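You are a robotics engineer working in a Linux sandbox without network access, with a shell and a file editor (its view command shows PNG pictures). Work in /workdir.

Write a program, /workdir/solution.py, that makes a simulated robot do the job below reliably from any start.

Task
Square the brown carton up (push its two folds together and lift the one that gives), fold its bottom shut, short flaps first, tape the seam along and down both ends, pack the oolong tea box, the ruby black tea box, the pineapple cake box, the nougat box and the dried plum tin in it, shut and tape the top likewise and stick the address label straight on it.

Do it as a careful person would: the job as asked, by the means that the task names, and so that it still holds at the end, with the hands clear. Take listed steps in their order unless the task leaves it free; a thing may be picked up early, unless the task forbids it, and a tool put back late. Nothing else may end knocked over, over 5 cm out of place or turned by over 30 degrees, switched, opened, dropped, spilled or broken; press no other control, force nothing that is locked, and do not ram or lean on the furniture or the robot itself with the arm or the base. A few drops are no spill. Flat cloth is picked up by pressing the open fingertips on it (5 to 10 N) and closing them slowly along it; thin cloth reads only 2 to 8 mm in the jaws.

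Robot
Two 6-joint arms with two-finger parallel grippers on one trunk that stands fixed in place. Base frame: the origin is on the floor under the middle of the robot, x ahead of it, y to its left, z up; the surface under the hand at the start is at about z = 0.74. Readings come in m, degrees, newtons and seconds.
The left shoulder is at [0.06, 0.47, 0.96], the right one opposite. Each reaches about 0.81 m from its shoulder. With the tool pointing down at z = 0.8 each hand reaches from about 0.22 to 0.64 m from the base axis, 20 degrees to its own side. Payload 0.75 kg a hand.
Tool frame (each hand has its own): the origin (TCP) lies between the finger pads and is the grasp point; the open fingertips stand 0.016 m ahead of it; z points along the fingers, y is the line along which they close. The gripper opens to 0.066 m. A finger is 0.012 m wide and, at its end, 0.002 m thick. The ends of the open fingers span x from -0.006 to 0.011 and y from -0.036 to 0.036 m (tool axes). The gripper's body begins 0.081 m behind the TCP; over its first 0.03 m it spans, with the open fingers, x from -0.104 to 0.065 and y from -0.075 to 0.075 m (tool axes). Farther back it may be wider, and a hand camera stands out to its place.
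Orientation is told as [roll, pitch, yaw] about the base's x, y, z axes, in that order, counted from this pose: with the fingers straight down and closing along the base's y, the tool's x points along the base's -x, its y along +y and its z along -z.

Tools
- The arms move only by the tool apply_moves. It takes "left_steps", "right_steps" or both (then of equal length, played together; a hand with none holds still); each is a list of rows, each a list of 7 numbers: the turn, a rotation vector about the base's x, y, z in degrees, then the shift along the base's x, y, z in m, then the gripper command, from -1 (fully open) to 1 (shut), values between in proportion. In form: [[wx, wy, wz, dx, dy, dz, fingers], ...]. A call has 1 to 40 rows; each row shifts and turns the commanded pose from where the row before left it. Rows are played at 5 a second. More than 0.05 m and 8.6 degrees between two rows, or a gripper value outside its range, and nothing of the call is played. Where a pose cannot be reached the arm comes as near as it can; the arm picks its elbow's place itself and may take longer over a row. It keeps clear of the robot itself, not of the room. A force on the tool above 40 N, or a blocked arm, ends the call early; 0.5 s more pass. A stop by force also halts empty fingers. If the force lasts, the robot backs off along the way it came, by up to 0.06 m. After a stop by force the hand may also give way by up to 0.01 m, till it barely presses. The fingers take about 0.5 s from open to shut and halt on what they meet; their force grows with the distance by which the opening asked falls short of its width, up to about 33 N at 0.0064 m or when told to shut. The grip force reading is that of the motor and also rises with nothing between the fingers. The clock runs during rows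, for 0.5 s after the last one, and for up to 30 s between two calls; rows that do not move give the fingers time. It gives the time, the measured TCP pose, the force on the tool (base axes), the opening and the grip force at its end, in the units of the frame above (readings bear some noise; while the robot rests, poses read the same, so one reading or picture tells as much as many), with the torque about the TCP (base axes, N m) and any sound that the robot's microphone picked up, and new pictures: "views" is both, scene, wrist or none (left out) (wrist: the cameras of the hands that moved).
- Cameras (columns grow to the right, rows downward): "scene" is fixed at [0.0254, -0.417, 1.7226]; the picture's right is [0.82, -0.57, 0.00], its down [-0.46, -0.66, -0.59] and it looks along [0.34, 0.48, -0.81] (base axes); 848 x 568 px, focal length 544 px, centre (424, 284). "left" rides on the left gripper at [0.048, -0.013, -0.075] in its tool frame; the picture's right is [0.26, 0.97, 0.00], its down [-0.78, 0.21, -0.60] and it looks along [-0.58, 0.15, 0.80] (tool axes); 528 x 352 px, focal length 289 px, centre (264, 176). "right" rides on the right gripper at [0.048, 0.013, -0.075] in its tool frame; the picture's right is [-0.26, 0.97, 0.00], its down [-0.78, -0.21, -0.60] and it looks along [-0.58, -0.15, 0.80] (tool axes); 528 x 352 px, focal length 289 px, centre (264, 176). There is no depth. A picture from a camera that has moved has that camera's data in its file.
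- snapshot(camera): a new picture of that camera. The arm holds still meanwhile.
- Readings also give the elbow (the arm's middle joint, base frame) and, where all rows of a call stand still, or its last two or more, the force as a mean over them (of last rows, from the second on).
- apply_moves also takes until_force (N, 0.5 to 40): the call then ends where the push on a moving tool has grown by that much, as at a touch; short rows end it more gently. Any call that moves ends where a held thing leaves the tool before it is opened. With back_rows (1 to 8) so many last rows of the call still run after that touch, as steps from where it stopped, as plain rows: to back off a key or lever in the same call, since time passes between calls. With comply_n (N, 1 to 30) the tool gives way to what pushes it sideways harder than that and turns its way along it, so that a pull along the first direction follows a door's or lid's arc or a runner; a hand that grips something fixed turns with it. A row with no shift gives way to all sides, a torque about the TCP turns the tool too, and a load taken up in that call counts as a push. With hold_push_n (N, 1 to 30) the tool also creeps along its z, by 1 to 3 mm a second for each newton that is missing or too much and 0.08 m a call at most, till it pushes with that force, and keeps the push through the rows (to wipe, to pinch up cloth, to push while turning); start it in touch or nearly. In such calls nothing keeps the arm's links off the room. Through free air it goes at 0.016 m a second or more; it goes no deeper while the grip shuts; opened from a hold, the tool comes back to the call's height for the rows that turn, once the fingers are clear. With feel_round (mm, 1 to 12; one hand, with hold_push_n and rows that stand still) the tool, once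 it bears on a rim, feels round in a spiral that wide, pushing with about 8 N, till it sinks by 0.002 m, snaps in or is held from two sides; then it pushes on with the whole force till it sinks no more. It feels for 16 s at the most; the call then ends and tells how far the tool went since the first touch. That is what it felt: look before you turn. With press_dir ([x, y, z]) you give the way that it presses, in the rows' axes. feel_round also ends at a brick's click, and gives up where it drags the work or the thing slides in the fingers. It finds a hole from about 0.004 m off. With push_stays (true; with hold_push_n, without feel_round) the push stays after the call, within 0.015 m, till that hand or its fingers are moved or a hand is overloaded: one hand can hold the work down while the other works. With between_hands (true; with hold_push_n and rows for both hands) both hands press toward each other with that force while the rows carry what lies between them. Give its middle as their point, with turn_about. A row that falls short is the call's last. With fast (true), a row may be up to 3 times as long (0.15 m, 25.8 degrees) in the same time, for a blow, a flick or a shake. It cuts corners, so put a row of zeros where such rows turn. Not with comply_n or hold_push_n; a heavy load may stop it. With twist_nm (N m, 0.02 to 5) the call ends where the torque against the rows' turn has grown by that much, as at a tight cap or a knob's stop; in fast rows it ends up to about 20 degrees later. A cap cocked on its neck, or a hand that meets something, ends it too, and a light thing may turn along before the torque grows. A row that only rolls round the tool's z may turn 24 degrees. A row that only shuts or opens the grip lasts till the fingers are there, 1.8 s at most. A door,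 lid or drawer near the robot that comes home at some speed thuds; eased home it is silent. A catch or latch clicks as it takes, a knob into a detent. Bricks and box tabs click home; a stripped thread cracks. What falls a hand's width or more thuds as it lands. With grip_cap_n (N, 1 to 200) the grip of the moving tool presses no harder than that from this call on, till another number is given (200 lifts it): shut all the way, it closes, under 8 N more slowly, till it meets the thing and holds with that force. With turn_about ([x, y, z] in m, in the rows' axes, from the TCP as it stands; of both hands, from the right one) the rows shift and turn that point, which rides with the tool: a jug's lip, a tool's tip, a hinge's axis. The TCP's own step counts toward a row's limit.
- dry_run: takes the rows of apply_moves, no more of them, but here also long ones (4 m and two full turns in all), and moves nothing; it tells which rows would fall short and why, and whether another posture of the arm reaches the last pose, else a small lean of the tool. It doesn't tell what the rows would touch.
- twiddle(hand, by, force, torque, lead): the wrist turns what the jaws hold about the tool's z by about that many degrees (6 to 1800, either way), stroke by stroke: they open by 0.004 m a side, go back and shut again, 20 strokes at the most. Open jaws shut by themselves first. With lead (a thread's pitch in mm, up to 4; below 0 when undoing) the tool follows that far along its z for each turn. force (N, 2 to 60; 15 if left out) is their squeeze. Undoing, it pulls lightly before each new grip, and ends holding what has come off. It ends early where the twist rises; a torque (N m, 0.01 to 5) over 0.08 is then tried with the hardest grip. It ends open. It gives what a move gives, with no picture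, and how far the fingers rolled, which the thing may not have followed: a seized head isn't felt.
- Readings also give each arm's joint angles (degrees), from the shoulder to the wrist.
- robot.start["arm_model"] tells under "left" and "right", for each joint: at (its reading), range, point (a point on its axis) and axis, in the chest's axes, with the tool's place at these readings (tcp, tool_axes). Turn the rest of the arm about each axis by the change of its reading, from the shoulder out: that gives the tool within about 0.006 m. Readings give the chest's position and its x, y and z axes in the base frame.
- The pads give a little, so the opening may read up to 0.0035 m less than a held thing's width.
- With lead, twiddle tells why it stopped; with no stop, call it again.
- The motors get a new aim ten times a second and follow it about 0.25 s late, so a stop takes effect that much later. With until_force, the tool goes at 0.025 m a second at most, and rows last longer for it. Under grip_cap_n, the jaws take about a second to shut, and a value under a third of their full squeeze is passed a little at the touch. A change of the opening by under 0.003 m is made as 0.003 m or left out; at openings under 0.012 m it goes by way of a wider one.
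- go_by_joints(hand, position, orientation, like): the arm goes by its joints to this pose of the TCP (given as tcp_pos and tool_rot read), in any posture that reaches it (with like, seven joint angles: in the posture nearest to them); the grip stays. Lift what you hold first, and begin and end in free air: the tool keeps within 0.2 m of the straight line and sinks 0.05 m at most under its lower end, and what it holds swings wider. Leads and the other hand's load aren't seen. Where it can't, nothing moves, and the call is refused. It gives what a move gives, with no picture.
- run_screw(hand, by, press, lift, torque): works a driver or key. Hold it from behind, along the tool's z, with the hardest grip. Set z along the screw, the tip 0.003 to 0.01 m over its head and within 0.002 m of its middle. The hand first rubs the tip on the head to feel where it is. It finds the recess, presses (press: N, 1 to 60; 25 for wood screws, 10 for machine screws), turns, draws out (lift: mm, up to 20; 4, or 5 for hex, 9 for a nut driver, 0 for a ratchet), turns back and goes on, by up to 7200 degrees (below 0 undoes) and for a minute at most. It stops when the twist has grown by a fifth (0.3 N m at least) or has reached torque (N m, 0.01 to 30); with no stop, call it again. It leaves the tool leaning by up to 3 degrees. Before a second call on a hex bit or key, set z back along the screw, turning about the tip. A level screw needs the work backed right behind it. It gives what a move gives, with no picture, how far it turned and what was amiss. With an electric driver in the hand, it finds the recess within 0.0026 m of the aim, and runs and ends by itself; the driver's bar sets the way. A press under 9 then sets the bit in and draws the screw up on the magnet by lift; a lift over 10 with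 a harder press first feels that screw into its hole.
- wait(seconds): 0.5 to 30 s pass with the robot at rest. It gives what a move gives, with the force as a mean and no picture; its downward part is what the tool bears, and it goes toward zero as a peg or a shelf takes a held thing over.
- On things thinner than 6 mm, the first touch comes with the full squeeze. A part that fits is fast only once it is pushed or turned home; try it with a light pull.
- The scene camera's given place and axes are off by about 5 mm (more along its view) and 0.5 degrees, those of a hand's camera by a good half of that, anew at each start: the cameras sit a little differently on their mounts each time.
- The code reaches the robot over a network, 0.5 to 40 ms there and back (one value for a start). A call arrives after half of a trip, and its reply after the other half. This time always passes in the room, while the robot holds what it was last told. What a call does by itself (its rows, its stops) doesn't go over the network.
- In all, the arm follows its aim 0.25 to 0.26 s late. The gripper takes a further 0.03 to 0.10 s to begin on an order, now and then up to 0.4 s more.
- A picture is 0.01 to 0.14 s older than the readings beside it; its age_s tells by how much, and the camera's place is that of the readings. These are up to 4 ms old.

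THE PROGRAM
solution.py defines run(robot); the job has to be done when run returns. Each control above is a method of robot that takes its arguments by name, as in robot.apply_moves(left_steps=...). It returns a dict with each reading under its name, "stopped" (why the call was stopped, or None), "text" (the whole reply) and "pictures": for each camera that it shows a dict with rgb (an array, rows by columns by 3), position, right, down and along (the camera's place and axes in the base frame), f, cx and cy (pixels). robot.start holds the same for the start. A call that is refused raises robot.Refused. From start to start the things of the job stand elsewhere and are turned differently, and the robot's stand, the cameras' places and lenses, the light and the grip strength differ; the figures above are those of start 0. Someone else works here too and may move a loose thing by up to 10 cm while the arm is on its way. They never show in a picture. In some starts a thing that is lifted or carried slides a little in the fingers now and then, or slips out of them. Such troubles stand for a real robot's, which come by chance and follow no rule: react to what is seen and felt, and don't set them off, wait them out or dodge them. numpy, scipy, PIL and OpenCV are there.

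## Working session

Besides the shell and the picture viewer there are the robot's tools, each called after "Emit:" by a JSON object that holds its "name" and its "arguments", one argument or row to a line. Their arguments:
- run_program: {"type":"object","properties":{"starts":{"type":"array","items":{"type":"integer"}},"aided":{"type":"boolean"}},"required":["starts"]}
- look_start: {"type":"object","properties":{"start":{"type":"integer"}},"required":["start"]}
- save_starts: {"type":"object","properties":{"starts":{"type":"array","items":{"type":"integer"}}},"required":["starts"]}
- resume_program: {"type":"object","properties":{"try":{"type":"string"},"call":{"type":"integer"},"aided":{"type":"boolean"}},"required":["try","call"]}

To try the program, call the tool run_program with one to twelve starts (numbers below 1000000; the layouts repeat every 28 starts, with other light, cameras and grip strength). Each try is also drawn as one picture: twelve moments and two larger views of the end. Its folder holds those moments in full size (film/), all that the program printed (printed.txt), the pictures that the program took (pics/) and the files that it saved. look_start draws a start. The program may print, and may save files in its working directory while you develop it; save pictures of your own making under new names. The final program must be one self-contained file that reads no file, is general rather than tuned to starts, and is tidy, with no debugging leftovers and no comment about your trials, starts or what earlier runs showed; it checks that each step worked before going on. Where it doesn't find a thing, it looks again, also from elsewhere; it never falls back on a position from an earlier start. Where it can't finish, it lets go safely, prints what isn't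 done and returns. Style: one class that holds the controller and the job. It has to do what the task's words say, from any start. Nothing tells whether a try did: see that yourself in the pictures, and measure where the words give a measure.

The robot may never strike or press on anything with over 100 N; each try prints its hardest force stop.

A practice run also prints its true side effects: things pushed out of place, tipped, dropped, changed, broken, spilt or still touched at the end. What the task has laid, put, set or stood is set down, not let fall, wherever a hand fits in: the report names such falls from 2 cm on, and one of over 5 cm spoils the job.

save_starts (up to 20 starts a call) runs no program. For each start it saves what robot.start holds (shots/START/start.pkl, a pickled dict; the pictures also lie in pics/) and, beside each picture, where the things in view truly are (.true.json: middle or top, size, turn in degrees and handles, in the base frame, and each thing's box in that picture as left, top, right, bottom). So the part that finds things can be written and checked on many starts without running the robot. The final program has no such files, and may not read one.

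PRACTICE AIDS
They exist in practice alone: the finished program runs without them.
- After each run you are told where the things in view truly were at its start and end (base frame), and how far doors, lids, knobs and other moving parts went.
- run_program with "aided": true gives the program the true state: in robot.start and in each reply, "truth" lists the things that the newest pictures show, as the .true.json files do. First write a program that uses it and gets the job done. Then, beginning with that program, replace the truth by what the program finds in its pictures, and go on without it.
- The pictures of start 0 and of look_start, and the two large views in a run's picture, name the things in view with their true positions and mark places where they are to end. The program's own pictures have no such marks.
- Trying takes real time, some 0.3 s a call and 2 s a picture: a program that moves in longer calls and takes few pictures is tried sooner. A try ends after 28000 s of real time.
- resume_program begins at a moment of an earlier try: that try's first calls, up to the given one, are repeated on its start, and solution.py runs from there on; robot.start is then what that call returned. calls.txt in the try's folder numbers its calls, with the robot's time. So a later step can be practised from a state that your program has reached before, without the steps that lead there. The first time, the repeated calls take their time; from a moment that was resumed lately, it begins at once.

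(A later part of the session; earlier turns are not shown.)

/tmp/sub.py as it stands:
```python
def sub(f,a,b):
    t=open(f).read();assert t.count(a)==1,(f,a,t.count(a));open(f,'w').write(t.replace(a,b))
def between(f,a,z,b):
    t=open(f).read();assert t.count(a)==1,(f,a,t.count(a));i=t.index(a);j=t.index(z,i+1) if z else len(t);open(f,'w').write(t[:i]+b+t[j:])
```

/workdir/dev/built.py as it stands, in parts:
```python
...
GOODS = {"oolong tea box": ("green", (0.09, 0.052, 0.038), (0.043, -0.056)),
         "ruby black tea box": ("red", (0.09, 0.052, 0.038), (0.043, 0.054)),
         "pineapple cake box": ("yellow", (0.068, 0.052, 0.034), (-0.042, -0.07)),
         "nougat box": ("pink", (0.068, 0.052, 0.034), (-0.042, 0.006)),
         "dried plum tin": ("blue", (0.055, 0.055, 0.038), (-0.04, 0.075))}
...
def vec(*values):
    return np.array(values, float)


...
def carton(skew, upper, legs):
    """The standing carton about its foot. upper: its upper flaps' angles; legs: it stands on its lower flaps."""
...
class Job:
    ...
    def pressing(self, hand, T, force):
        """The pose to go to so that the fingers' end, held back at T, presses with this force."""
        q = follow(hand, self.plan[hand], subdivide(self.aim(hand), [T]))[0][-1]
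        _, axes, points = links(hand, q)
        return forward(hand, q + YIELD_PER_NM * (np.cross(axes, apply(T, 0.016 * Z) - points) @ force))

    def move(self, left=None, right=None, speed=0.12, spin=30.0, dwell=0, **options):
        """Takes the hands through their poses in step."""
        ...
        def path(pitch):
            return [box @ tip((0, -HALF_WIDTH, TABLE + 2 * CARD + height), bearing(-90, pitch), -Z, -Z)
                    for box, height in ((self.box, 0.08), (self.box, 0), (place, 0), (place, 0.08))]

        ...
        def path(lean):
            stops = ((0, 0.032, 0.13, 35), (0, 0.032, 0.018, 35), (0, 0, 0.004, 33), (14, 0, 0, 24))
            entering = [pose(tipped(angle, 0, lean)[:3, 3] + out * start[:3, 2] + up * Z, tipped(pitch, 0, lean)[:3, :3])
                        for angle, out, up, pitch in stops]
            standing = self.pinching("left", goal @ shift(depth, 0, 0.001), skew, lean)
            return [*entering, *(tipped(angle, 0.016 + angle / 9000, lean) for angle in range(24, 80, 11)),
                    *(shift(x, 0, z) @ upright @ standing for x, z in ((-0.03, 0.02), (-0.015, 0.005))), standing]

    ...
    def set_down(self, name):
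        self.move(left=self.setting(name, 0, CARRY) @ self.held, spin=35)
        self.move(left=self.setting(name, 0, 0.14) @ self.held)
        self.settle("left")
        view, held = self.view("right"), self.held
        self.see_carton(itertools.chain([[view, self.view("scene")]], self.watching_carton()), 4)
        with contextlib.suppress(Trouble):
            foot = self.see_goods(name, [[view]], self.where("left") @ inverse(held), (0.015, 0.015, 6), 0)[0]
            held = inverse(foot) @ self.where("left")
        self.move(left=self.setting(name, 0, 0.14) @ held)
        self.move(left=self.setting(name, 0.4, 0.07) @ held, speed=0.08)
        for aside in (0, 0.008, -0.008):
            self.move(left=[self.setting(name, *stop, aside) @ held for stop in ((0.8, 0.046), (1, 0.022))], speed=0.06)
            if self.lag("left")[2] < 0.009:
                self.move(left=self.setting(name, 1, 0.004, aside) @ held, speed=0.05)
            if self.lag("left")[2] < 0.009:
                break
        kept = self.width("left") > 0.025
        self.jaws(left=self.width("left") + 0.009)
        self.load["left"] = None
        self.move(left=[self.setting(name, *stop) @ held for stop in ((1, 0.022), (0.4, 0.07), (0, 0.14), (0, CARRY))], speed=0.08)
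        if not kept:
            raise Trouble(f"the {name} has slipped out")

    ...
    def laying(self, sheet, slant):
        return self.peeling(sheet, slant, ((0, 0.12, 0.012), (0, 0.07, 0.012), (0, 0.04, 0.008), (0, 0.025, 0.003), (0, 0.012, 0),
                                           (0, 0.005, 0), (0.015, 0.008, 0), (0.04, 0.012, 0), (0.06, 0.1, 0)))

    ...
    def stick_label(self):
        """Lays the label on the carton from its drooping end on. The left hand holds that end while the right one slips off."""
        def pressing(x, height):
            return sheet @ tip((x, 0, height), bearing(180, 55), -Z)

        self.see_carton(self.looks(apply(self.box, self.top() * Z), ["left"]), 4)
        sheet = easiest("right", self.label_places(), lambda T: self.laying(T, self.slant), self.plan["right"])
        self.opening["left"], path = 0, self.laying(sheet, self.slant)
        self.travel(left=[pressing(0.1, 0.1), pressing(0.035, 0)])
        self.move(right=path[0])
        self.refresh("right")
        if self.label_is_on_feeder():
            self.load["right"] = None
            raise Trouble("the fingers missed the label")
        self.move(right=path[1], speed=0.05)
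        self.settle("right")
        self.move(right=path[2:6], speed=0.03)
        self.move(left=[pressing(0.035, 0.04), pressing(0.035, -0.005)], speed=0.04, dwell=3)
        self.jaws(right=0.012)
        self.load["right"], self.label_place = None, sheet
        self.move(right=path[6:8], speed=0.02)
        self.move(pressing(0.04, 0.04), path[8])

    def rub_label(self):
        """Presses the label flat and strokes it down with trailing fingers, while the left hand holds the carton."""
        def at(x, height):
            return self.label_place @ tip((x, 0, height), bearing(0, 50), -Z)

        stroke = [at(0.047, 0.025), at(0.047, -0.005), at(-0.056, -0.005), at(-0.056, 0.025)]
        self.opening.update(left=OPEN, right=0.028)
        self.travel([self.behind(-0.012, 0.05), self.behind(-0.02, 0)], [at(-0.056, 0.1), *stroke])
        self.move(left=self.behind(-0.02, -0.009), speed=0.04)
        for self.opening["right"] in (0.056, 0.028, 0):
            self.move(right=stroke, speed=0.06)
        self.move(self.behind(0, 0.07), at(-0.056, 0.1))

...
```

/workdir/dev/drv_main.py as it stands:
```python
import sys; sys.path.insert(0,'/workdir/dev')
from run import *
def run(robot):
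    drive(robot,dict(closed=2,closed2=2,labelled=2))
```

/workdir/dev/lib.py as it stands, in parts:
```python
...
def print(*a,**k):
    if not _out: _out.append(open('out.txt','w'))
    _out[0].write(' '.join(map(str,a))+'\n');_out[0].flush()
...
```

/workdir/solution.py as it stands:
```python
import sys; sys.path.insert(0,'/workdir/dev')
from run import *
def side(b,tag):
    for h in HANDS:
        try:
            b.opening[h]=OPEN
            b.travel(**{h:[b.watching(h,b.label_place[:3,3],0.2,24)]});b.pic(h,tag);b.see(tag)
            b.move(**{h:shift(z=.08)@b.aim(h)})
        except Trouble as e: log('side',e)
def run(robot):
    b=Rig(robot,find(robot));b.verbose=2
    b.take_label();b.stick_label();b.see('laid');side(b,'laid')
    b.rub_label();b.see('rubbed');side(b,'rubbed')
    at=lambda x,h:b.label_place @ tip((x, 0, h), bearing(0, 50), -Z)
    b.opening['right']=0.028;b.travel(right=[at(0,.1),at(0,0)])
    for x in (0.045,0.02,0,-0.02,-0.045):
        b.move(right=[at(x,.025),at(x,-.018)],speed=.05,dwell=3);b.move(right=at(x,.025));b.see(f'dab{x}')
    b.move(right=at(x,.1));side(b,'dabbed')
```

View /workdir/v/m.png

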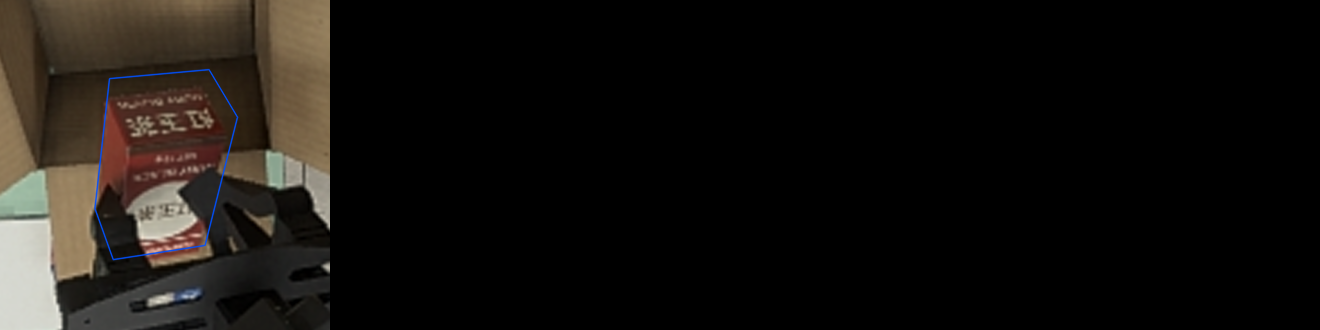

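```bash
cd /workdir; cat > /tmp/e5.py <<'E'
import sys;sys.path.insert(0,'/workdir/dev')
from sub import *
f='src/f_pack.py'
sub(f,'''        for aside in (0, 0.008, -0.008):
''','''        for aside in vec(0, 0.008, -0.008, 0.015) * (-1 if GOODS[name][2][1] > 0.02 else 1):
''')
sub(f,'''((0, 0.12, 0.012), (0, 0.07, 0.012), (0, 0.04, 0.008), (0, 0.025, 0.003), (0, 0.012, 0),
                                           (0, 0.005, 0), (0.015, 0.008, 0), (0.04, 0.012, 0), (0.06, 0.1, 0)))''',
'''((0, 0.12, 0.012), (0, 0.07, 0.012), (0, 0.04, 0.008), (0, 0.028, 0.004), (0, 0.02, 0.002),
                                           (0.015, 0.017, 0.002), (0.04, 0.016, 0.002), (0.06, 0.1, 0)))''')
sub(f,'self.move(right=path[2:6], speed=0.03)','self.move(right=path[2:5], speed=0.03)')
sub(f,'self.move(right=path[6:8], speed=0.02)','self.move(right=path[5:7], speed=0.02)')
sub(f,'self.move(pressing(0.04, 0.04), path[8])','self.move(pressing(0.04, 0.04), path[7])')
sub(f,'''"""Lays the label on the carton from its drooping end on. The left hand holds that end while the right one slips off."""''',
'''"""Lays the label's drooping end on the carton. The left hand presses that end on while the right one slips off,
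        high enough that no tilted corner of the label sticks before it lies flat."""''')
sub(f,'"""Presses the label flat and strokes it down with trailing fingers, while the left hand holds the carton."""','"""Strokes the label down with trailing fingers, while the left hand holds the carton."""')
sub(f,'at(0.047, -0.005), at(-0.056, -0.005)','at(0.047, -0.006), at(-0.056, -0.006)')
E
python3 /tmp/e5.py; ./build.sh; cp dev/drv_main.py solution.py; cat dev/simall.sh; time dev/simall.sh 0 1 3 4 6 8 9 15 16 18 23 24 26 27 2>&1 | cut -c1-200 | tail -30; python3 -m pyflakes dev/built.py 2>&1 | head; python3 - <<'E'
import ast,re
s=open('/workdir/dev/built.py').read();t=ast.parse(s)
for n in ast.walk(t):
    if isinstance(n,ast.FunctionDef) and len(re.findall(r'\b'+n.name+r'\b',s))<2: print('unused',n.name)
for n in t.body:
    if isinstance(n,ast.Assign):
        for x in ast.walk(n.targets[0]):
            if isinstance(x,ast.Name) and len(re.findall(r'\b'+x.id+r'\b',s))<2: print('unused',x.id)
    if isinstance(n,ast.Import):
        for a in n.names:
            if len(re.findall(r'\b'+(a.asname or a.name)+r'\b',s))<2: print('unused',a.name)
print(max(map(len,s.split('\n'))),len(s.split('\n')))
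E
sed -n 1,74p dev/built.py
```

```text
#!/bin/bash
cd /workdir; ./build.sh; L=($@); n=$((${#L[@]}/2))
python3 dev/sim.py ${L[@]:0:$n} > /tmp/a.txt & python3 dev/sim.py ${L[@]:$n} > /tmp/b.txt; wait
cat /tmp/a.txt /tmp/b.txt | sed -E 's/open_out:[0-9]+lgoods\([3-7],rail\) //g; s/dict_values//; s/[a-z_]+:[0-9]+[lr](gun|goods|feeder)\([4-8],cam\) //g' | cut -c1-700
0 (470,155) ([28, 40]) 0 921s 416 calls (66,28,124,-162,45,81) [] 7 swings 
1 (420,102) ([33, 40]) 0 924s 416 calls (66,28,124,-162,45,81) stand_up:1080lP(6,(297,16,849)) quarter_turn:1494rgun(-7,cam) quarter_turn:1493rgun(-3,cam) [] 7 swings 
3 (470,102) ([28, 40]) -16 925s 416 calls (56,29,124,-17,-46,-77) open_out:1013rgun(4,finger) open_out:1018rgun(6,finger) quarter_turn:1494rgun(-6,cam) quarter_turn:1493rgun(-1,cam) [] 8 swings 
4 (470,5) ([44, 40]) -24 924s 416 calls (48,28,127,-37,-53,-67) [] 8 swings 
6 (470,5) ([44, 40]) 0 919s 416 calls (63,26,130,15,-48,-96) [] 8 swings 
8 (420,155) ([33, 40]) 24 922s 415 calls (74,34,112,-119,53,52) stand_up:1080lP(6,(297,69,849)) quarter_turn:1493rgun(-7,cam) quarter_turn:1494rgun(-7,cam) stick_label:1735rP(6,(305,-27,875)) [] 6 swi
9 (520,155) ([52, 40]) 0 932s 417 calls (61,30,120,12,-43,-96) see_lying_carton:911r(3,(39,36,34,6,102,-49)) [] 10 swings 
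15 (420,55) ([33, 40]) -8 926s 416 calls (61,28,125,0,-45,-88) stand_up:1080lP(6,(297,-31,849)) quarter_turn:1494rgun(-1,cam) [] 8 swings 
16 (420,205) ([33, 40]) 0 934s 420 calls (67,30,120,-159,43,79) see_lying_carton:911r(4,(49,36,35,6,101,-49)) stand_up:1080lP(6,(297,119,849)) quarter_turn:1493rgun(-7,cam) quarter_turn:1494rgun(-7,ca
18 (420,55) ([33, 40]) 24 921s 415 calls (74,34,112,-119,53,52) stand_up:1080lP(6,(297,-31,849)) quarter_turn:1494rgun(-3,cam) stick_label:1735rP(6,(305,-27,875)) [] 6 swings 
23 (420,205) ([33, 40]) 16 931s 419 calls (72,34,112,-129,47,58) see_lying_carton:911r(4,(49,36,35,6,101,-49)) open_out:1012rgun(4,finger) open_out:1013rgun(0,finger) open_out:1018rgun(0,finger) stand
24 (420,155) ([33, 40]) 32 923s 415 calls (77,38,106,-107,59,44) stand_up:1080lP(6,(297,69,849)) quarter_turn:1493rgun(-7,cam) quarter_turn:1494rgun(-7,cam) take_label:1694rP(4,(287,-352,835)) take_la
26 (470,205) ([52, 40]) 0 929s 417 calls (67,30,120,-159,43,79) [] 9 swings 
27 (470,205) ([52, 40]) -24 934s 417 calls (53,32,118,-33,-47,-66) [] 10 swings 
python3.13: No module named pyflakes
unused run
unused __init__
140 1811
"""Erects a flat carton, tapes its bottom, packs it, tapes its top and labels it."""
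import contextlib
import functools
import itertools
import re

import cv2
import numpy as np
from scipy import sparse
from scipy.optimize import least_squares
from scipy.spatial.transform import Rotation

HANDS = ("left", "right")
SIDE = {"left": 1, "right": -1}
X, Y, Z = np.eye(3)
TABLE = 0.74

# Arm: link lengths, joint ranges, and the lag of its soft joints (degrees).
UPPER_ARM = np.array([0.06, 0.0, 0.3])
FOREARM = 0.3
HAND = 0.1998
STRETCH = 0.597
LOW = np.array([-175.0, -104, 2, -175, -105, -175])
HIGH = np.array([175.0, 70, 178, 175, 126, 175])
FRICTION = np.array([0.22, 0.43, 0.50, 0.32, 0.25, 0.27])
FRICTION_PER_NM = np.array([0, 0.085, 0, 0, 0, 0])
SAG_PER_NM = np.array([0, 0.17, 0.09, 0.53, 0.47, 0])
YIELD_PER_NM = np.array([0.36, 0.36, 0.36, 0.8, 0.8, 0.8])
OPEN = 0.066

# Postures of the left arm (mirrored for the right one) that show each joint's error to its camera.
SURVEY = np.array([(15, -30, 145, -105, 45, -95), (-50, 5, 60, -20, 85, -70), (25, 15, 115, -75, 110, -5),
                   (-55, -35, 145, 35, 25, -30), (20, 5, 140, -90, 105, 40), (-55, 5, 65, 30, 105, 55),
                   (25, 10, 110, -60, 90, 85), (-55, 0, 50, 30, 85, 145), (-50, -40, 140, 95, 45, 40),
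                   (-45, 15, 55, -10, 80, -80)], float)
# How far the cameras' mounts (left, right, scene: degrees, m) and the joints' zeros (degrees) may be off.
SPREAD = np.r_[np.repeat([0.25, 0.003, 0.25, 0.003, 0.5, 0.006], 3), [1.2, 0.4, 0.5, 2.5, 1.5, 1.8] * 2]
REST = np.array([-5, -25, 115, 0, 90, -5], float)
MIRROR = np.array([-1, 1, 1, -1, 1, -1])

# Carton: half its inner length and width, its card, and the heights of its walls and flaps.
HALF_LENGTH, HALF_WIDTH, CARD, WALL, FLAP, LEG = 0.11, 0.075, 0.0035, 0.101, 0.075, 0.0755
FLAT = 2.0
END = HALF_LENGTH + CARD

# Tape gun, in its own frame: where its handle is held, and its nose on the table. Its roller's radius.
GRIP, NOSE, ROLLER = np.array([-0.2246, 0.0323, 0]), np.array([0.008, 0, -0.029]), 0.012
# How far it can tilt between the jaws (degrees), and how deep the roller is aimed into the card beyond that.
PLAY, PRESS = 6.5, 0.016
# Where the roller is aimed to press on the carton's shut face (height), and on its ends (distance from its middle).
DECK, SIDING = ROLLER - PRESS, END + ROLLER - 0.011
# How far the laden wrist lets the roller stray sideways, per degree of the gun's slope.
FLEX = 0.0003

# The colour of the table, by which each camera is balanced.
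TABLE_COLOUR = np.array([163, 190, 167])
# Ranges of hue, saturation and brightness.
COLOURS = {"card": (20, 43, 0.24, 0.7, 0.14, 1), "red": (-12, 13, 0.4, 1, 0.14, 1), "pink": (-50, 6, 0.14, 0.38, 0.35, 1),
           "green": (75, 175, 0.2, 1, 0.2, 0.56), "yellow": (35, 62, 0.55, 1, 0.25, 1), "blue": (200, 245, 0.25, 1, 0.2, 1),
           "scarlet": (-12, 13, 0.28, 1, 0.14, 1), "maroon": (-14, 12, 0.4, 1, 0.04, 1), "amber": (17, 38, 0.6, 1, 0.25, 1),
           "white": (0, 360, 0, 0.09, 0.58, 1), "board": (0, 360, 0, 0.11, 0.42, 1),
           "table": (80, 185, 0.085, 0.28, 0.4, 1),
           "glaring yellow": (48, 68, 0.2, 1, 0.55, 1), "glaring pink": (-75, -20, 0.07, 0.14, 0.6, 1)}
# The goods: colour, length, width, height, and place in the carton.
GOODS = {"oolong tea box": ("green", (0.09, 0.052, 0.038), (0.043, -0.056)),
         "ruby black tea box": ("red", (0.09, 0.052, 0.038), (0.043, 0.054)),
         "pineapple cake box": ("yellow", (0.068, 0.052, 0.034), (-0.042, -0.07)),
         "nougat box": ("pink", (0.068, 0.052, 0.034), (-0.042, 0.006)),
         "dried plum tin": ("blue", (0.055, 0.055, 0.038), (-0.04, 0.075))}
# The height of the board that they stand on, and how far above that they are carried.
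BOARD, CARRY = TABLE + 0.007, 0.18


class Trouble(Exception):
real	1m15.572s
user	2m10.379s
sys	0m0.886s
```

```bash
cd /workdir; cp dev/built.py solution.py; cp dev/built.py keep/v110.py; python3 -c "import solution; print('ok')"
```

```text
ok
```

Emit:
{"name": "run_program", "arguments": {
  "starts": [197,198,200,202,203,205,206,209,212,214,219,220]
}}

```text
start 197: the simulator could not run this start; take another

start 198: the simulator could not run this start; take another

start 200: the simulator could not run this start; take another

start 202: the simulator could not run this start; take another

start 203: the simulator could not run this start; take another

start 205: the simulator could not run this start; take another

start 206: the simulator could not run this start; take another

start 209: the program ran to its end; ended at 540 s after 347 calls; force stops 12, the hardest at 44 N; side effects: none; picture: runs/110_start209/film.png
truly, at the start (base frame, m): brown carton middle [0.42, 0.155, 0.742], turned -90.0 degrees; oolong tea box middle [0.52, 0.432, 0.766], turned -98.0 degrees; brown carton inside top [0.375, 0.155, 0.818], turned -90.0 degrees; ruby black tea box middle [0.507, 0.339, 0.766], turned -98.0 degrees; pineapple cake box middle [0.408, 0.447, 0.764], turned -98.0 degrees; nougat box middle [0.395, 0.354, 0.764], turned -98.0 degrees; dried plum tin middle [0.305, 0.413, 0.766], turned -98.0 degrees; address label middle [0.434, -0.383, 0.815], turned -99.0 degrees; brown carton back bottom flap middle [0.331, 0.005, 0.751], turned to 0.0 degrees (shut 90.0, open 0.0); brown carton back wall middle [0.42, 0.005, 0.751], turned to 178.0 degrees (shut 90.0, open 0.0); white parts board middle [0.416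, 0.398, 0.743], turned -98.0 degrees; brown carton front bottom flap middle [0.331, 0.155, 0.742], turned to 0.0 degrees (shut 90.0, open 0.0); brown carton left bottom flap middle [0.335, 0.19, 0.748], turned to 0.0 degrees (shut 90.0, open 0.0); brown carton back top flap middle [0.509, 0.005, 0.751], turned to 0.0 degrees (shut 90.0, open 0.0); brown carton left wall middle [0.42, 0.19, 0.748], turned to 2.0 degrees (shut 90.0, open 0.0); red tape gun middle [0.42, -0.21, 0.769], turned 10.0 degrees
truly, at the end (base frame, m): brown carton middle [0.277, -0.065, 0.866], turned -73.0 degrees; oolong tea box middle [0.52, 0.432, 0.766], turned -98.0 degrees; brown carton inside top [0.351, -0.043, 0.911], turned -73.0 degrees; ruby black tea box middle [0.507, 0.339, 0.766], turned -98.0 degrees; pineapple cake box middle [0.408, 0.447, 0.764], turned -98.0 degrees; nougat box middle [0.395, 0.354, 0.764], turned -98.0 degrees; dried plum tin middle [0.305, 0.413, 0.766], turned -98.0 degrees; address label middle [0.434, -0.383, 0.815], turned -99.0 degrees; brown carton right bottom flap middle [0.372, -0.114, 0.915], turned to 87.6 degrees (shut 90.0, open 0.0); brown carton left bottom flap middle [0.329, 0.027, 0.915], turned to 87.6 degrees (shut 90.0, open 0.0); brown carton right wall middle [0.383, -0.151, 0.866], turned to 89.4 degrees (shut 90.0, open 0.0); brown carton front bottom flap middle [0.306, -0.056, 0.94], turned to 52.7 degrees (shut 90.0, open 0.0); brown carton back bottom flap middle [0.396, -0.031, 0.94], turned to 52.7 degrees (shut 90.0, open 0.0); brown carton left wall middle [0.319, 0.064, 0.866], turned to 89.4 degrees (shut 90.0, open 0.0); brown carton back wall middle [0.425, -0.022, 0.866], turned to 90.6 degrees (shut 90.0,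 open 0.0); brown carton right top flap middle [0.383, -0.151, 0.782], turned to -0.1 degrees (shut 90.0, open 0.0)
truly, parts that move: brown carton back bottom flap turns from 90 (shut) to 0 (open) degrees: 0 at the start, -7.1 to 90.3 on the way, 52.7 at the end; brown carton back wall turns from 90 (shut) to 0 (open) degrees: 178 at the start, 45 to 178 on the way, 90.6 at the end; brown carton front bottom flap turns from 90 (shut) to 0 (open) degrees: 0 at the start, -1.2 to 90.3 on the way, 52.7 at the end; brown carton left bottom flap turns from 90 (shut) to 0 (open) degrees: 0 at the start, -1.5 to 133 on the way, 87.6 at the end; brown carton back top flap turns from 90 (shut) to 0 (open) degrees: 0 at the start, -0.4 to 3.9 on the way, 1.3 at the end; brown carton left wall turns from 90 (shut) to 0 (open) degrees: 2 at the start, 2 to 135 on the way, 89.4 at the end; brown carton left top flap turns from 90 (shut) to 0 (open) degrees: 0 at the start, -0.2 to 0 on the way, -0.2 at the end; brown carton front top flap turns from 90 (shut) to 0 (open) degrees: 0 at the start, -2.4 to 1.4 on the way, -0.4 at the end
trying again: the fingers missed a long flap
trying again: stopped in row 1 (right hand): the force on the tool passed its limit at 44 N (the readings are from after the stop); the commanded pose is now the measured one
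trying again: stopped in row 1 (right hand): the force on the tool passed its limit at 43 N (the readings are from after the stop); the commanded pose is now the measured one
trying again: stopped in row 1 (right hand): the force on the tool passed its limit at 41 N (the readings are from after the stop); the commanded pose is now the measured one
trying again: stopped in row 1 (right hand): the force on the tool passed its limit at 42 N (the readings are from after the stop); the commanded pose is now the measured one
trying again: stopped in row 3 (right hand): the force on the tool passed its limit at 44 N (the readings are from after the stop); the commanded pose is now the measured one
trying again: stopped in row 3 (right hand): the force on the tool passed its limit at 41 N (the readings are from after the stop); the commanded pose is now the measured one
trying again: stopped in row 3 (right hand): the force on the tool passed its limit at 41 N (the readings are from after the stop); the commanded pose is now the measured one
trying again: stopped in row 4 (right hand): the force on the tool passed its limit at 43 N (the readings are from after the stop); the commanded pose is now the measured one
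trying again: stopped in row 4 (right hand): the force on the tool passed its limit at 44 N (the readings are from after the stop); the commanded pose is now the measured one
trying again: stopped in row 4 (right hand): the force on the tool passed its limit at 42 N (the readings are from after the stop); the commanded pose is now the measured one
trying again: stopped in row 4 (right hand): the force on the tool passed its limit at 43 N (the readings are from after the stop); the commanded pose is now the measured one
Not done: closing its bottom (stopped in row 4 (right hand): the force on the tool passed its limit at 44 N (the readings are from after the stop); the commanded pose is now the measured one); turning it over; spreading its top flaps; packing the oolong tea box; packing the ruby black tea box; packing the pineapple cake box; packing the nougat box; packing the dried plum tin; closing its top; labelling it

start 212: the simulator could not run this start; take another

start 214: the simulator could not run this start; take another

start 219: the simulator could not run this start; take another

start 220: the simulator could not run this start; take another
```

```bash
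cd /workdir; ls runs | tail -13 | tr '\n' ' '; ls -la --time-style=full-iso runs/110_start209 | tail -7; ls runs/110_start197 2>&1 | head; sed -n '165,250p' runs/110_start209/calls.txt | awk '{printf "%s:%s%s ", $1,$2,substr($4,1,2)}'; echo; ls runs/110_start209/pics | grep png | tail -75 | tr '\n' ' '; ls runs/110_start209/film
```

```text
109_start190 110_start197 110_start198 110_start200 110_start202 110_start203 110_start205 110_start206 110_start209 110_start212 110_start214 110_start219 110_start220 drwxr-xr-x 204 agent agent    4096 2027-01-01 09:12:53.145667841 +0000 ..
-rw-r--r--   1 agent agent    7930 1970-01-01 00:00:00.000000000 +0000 calls.txt
drwxr-xr-x   2 agent agent    4096 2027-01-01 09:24:42.685689780 +0000 film
-rw-r--r--   1 agent agent 1565395 1970-01-01 00:00:00.000000000 +0000 film.png
drwxr-xr-x   2 agent agent   12288 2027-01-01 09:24:17.048497268 +0000 pics
-rw-r--r--   1 agent agent    2379 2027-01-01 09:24:29.589689375 +0000 printed.txt
-rw-r--r--   1 agent agent   97854 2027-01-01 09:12:08.651147570 +0000 solution.py
pics
printed.txt
solution.py
165:330.4go 166:332.7ap 167:333.9ap 168:333.9sn 169:333.9sn 170:336.6ap 171:337.6ap 172:338.3ap 173:339.4ap 174:340.1ap 175:343.1ap 176:343.9go 177:346.2ap 178:347.4ap 179:347.4sn 180:347.5sn 181:350.2ap 182:351.1ap 183:351.9ap 184:353.0ap 185:353.8ap 186:356.7ap 187:357.6go 188:359.9ap 189:361.0ap 190:361.1sn 191:361.1sn 192:363.9ap 193:364.8ap 194:365.6ap 195:366.8ap 196:369.2ap 197:370.0go 198:373.0ap 199:373.8go 200:377.4ap 201:378.6ap 202:378.6sn 203:378.6sn 204:378.7sn 205:383.6ap 206:386.1ap 207:386.9ap 208:388.0ap 209:388.1sn 210:388.1sn 211:390.8ap 212:391.9ap 213:391.9sn 214:392.0sn 215:394.7ap 216:395.6ap 217:396.4ap 218:397.1ap 219:397.9ap 220:397.9sn 221:397.9sn 222:399.4ap 223:400.1ap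 224:403.1ap 225:403.9go 226:406.3ap 227:407.4ap 228:407.4sn 229:407.5sn 230:410.2ap 231:411.2ap 232:411.9ap 233:412.6ap 234:413.4ap 235:413.4sn 236:413.5sn 237:415.0ap 238:415.7ap 239:418.9ap 240:419.7go 241:422.1ap 242:423.2ap 243:423.2sn 244:423.3sn 245:426.1ap 246:427.1ap 247:427.8ap 248:428.6ap 249:429.3ap 250:429.3sn 
033_right.png 036_left.png 037_right.png 040_left.png 041_right.png 044_scene.png 051_left.png 052_right.png 053_scene.png 057_left.png 058_right.png 059_scene.png 090_left.png 091_right.png 092_scene.png 103_right.png 104_scene.png 119_left.png 120_right.png 121_scene.png 149_left.png 150_right.png 151_scene.png 183_right.png 184_scene.png 187_right.png 188_scene.png 199_right.png 200_scene.png 210_right.png 211_scene.png 221_right.png 222_scene.png 233_left.png 234_right.png 235_scene.png 240_right.png 241_scene.png 244_right.png 245_scene.png 251_right.png 252_scene.png 259_right.png 260_scene.png 266_right.png 267_scene.png 274_right.png 275_scene.png 281_right.png 282_scene.png 289_right.png 290_scene.png 296_right.png 297_scene.png 305_left.png 306_right.png 307_scene.png 312_right.png 313_scene.png 316_right.png 317_scene.png 323_right.png 324_scene.png 331_right.png 332_scene.png 338_right.png 339_scene.png 346_right.png 347_scene.png 353_right.png 354_scene.png 361_right.png 362_scene.png 368_right.png 369_scene.png 00_0s.png
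01_60s.png
02_98s.png
03_138s.png
04_201s.png
05_275s.png
06_379s.png
07_413s.png
08_445s.png
09_478s.png
10_504s.png
11_540s.png
```

View /workdir/runs/110_start209/film.png

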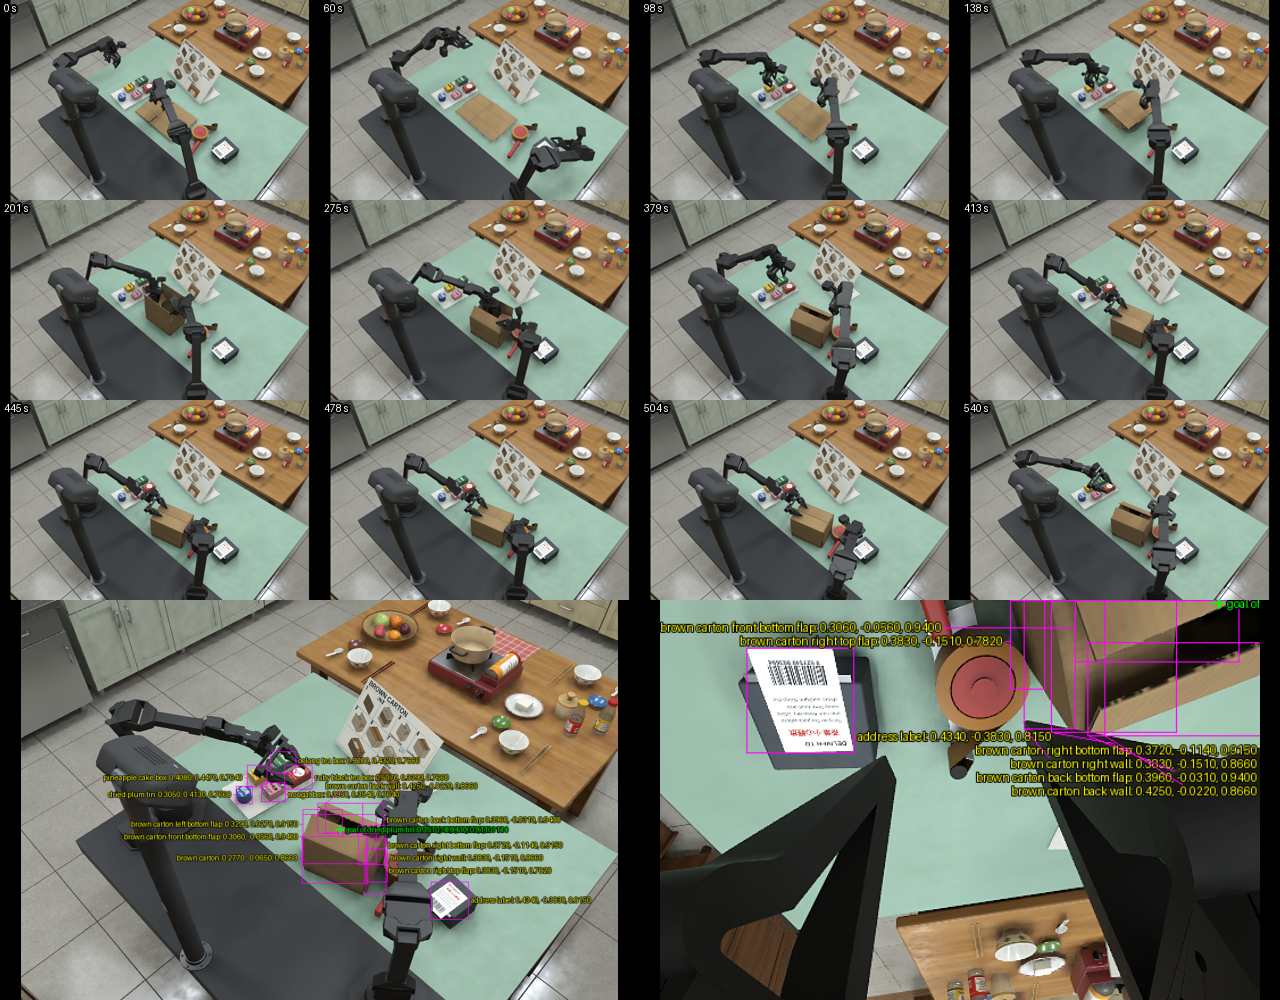

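```bash
cd /workdir && ls runs | tail -15 && for d in runs/110_*; do echo "== $d"; ls $d | tr '\n' ' '; ls $d/pics | wc -l; tail -3 $d/printed.txt; done
```

```text
108_start190
108_start194
109_start190
110_start197
110_start198
110_start200
110_start202
110_start203
110_start205
110_start206
110_start209
110_start212
110_start214
110_start219
110_start220
== runs/110_start197
pics printed.txt solution.py 254
== runs/110_start198
pics printed.txt solution.py 248
== runs/110_start200
pics printed.txt solution.py 272
trying again: the carton is not to be seen
== runs/110_start202
pics printed.txt solution.py 246
== runs/110_start203
pics printed.txt solution.py 252
== runs/110_start205
pics printed.txt solution.py 268
trying again: stopped in row 8 (left hand): the held thing left the tool; the commanded pose is now the measured one
== runs/110_start206
pics printed.txt solution.py 264
== runs/110_start209
calls.txt film film.png pics printed.txt solution.py 186
trying again: stopped in row 4 (right hand): the force on the tool passed its limit at 42 N (the readings are from after the stop); the commanded pose is now the measured one
trying again: stopped in row 4 (right hand): the force on the tool passed its limit at 43 N (the readings are from after the stop); the commanded pose is now the measured one
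Not done: closing its bottom (stopped in row 4 (right hand): the force on the tool passed its limit at 44 N (the readings are from after the stop); the commanded pose is now the measured one); turning it over; spreading its top flaps; packing the oolong tea box; packing the ruby black tea box; packing the pineapple cake box; packing the nougat box; packing the dried plum tin; closing its top; labelling it
== runs/110_start212
pics printed.txt solution.py 266
trying again: stopped in row 6 (right hand): the held thing left the tool; the commanded pose is now the measured one
trying again: the fingers missed the nougat box
== runs/110_start214
pics printed.txt solution.py 240
== runs/110_start219
pics printed.txt solution.py 244
== runs/110_start220
pics printed.txt solution.py 244
trying again: stopped in row 9 (right hand): the held thing left the tool; the commanded pose is now the measured one
```

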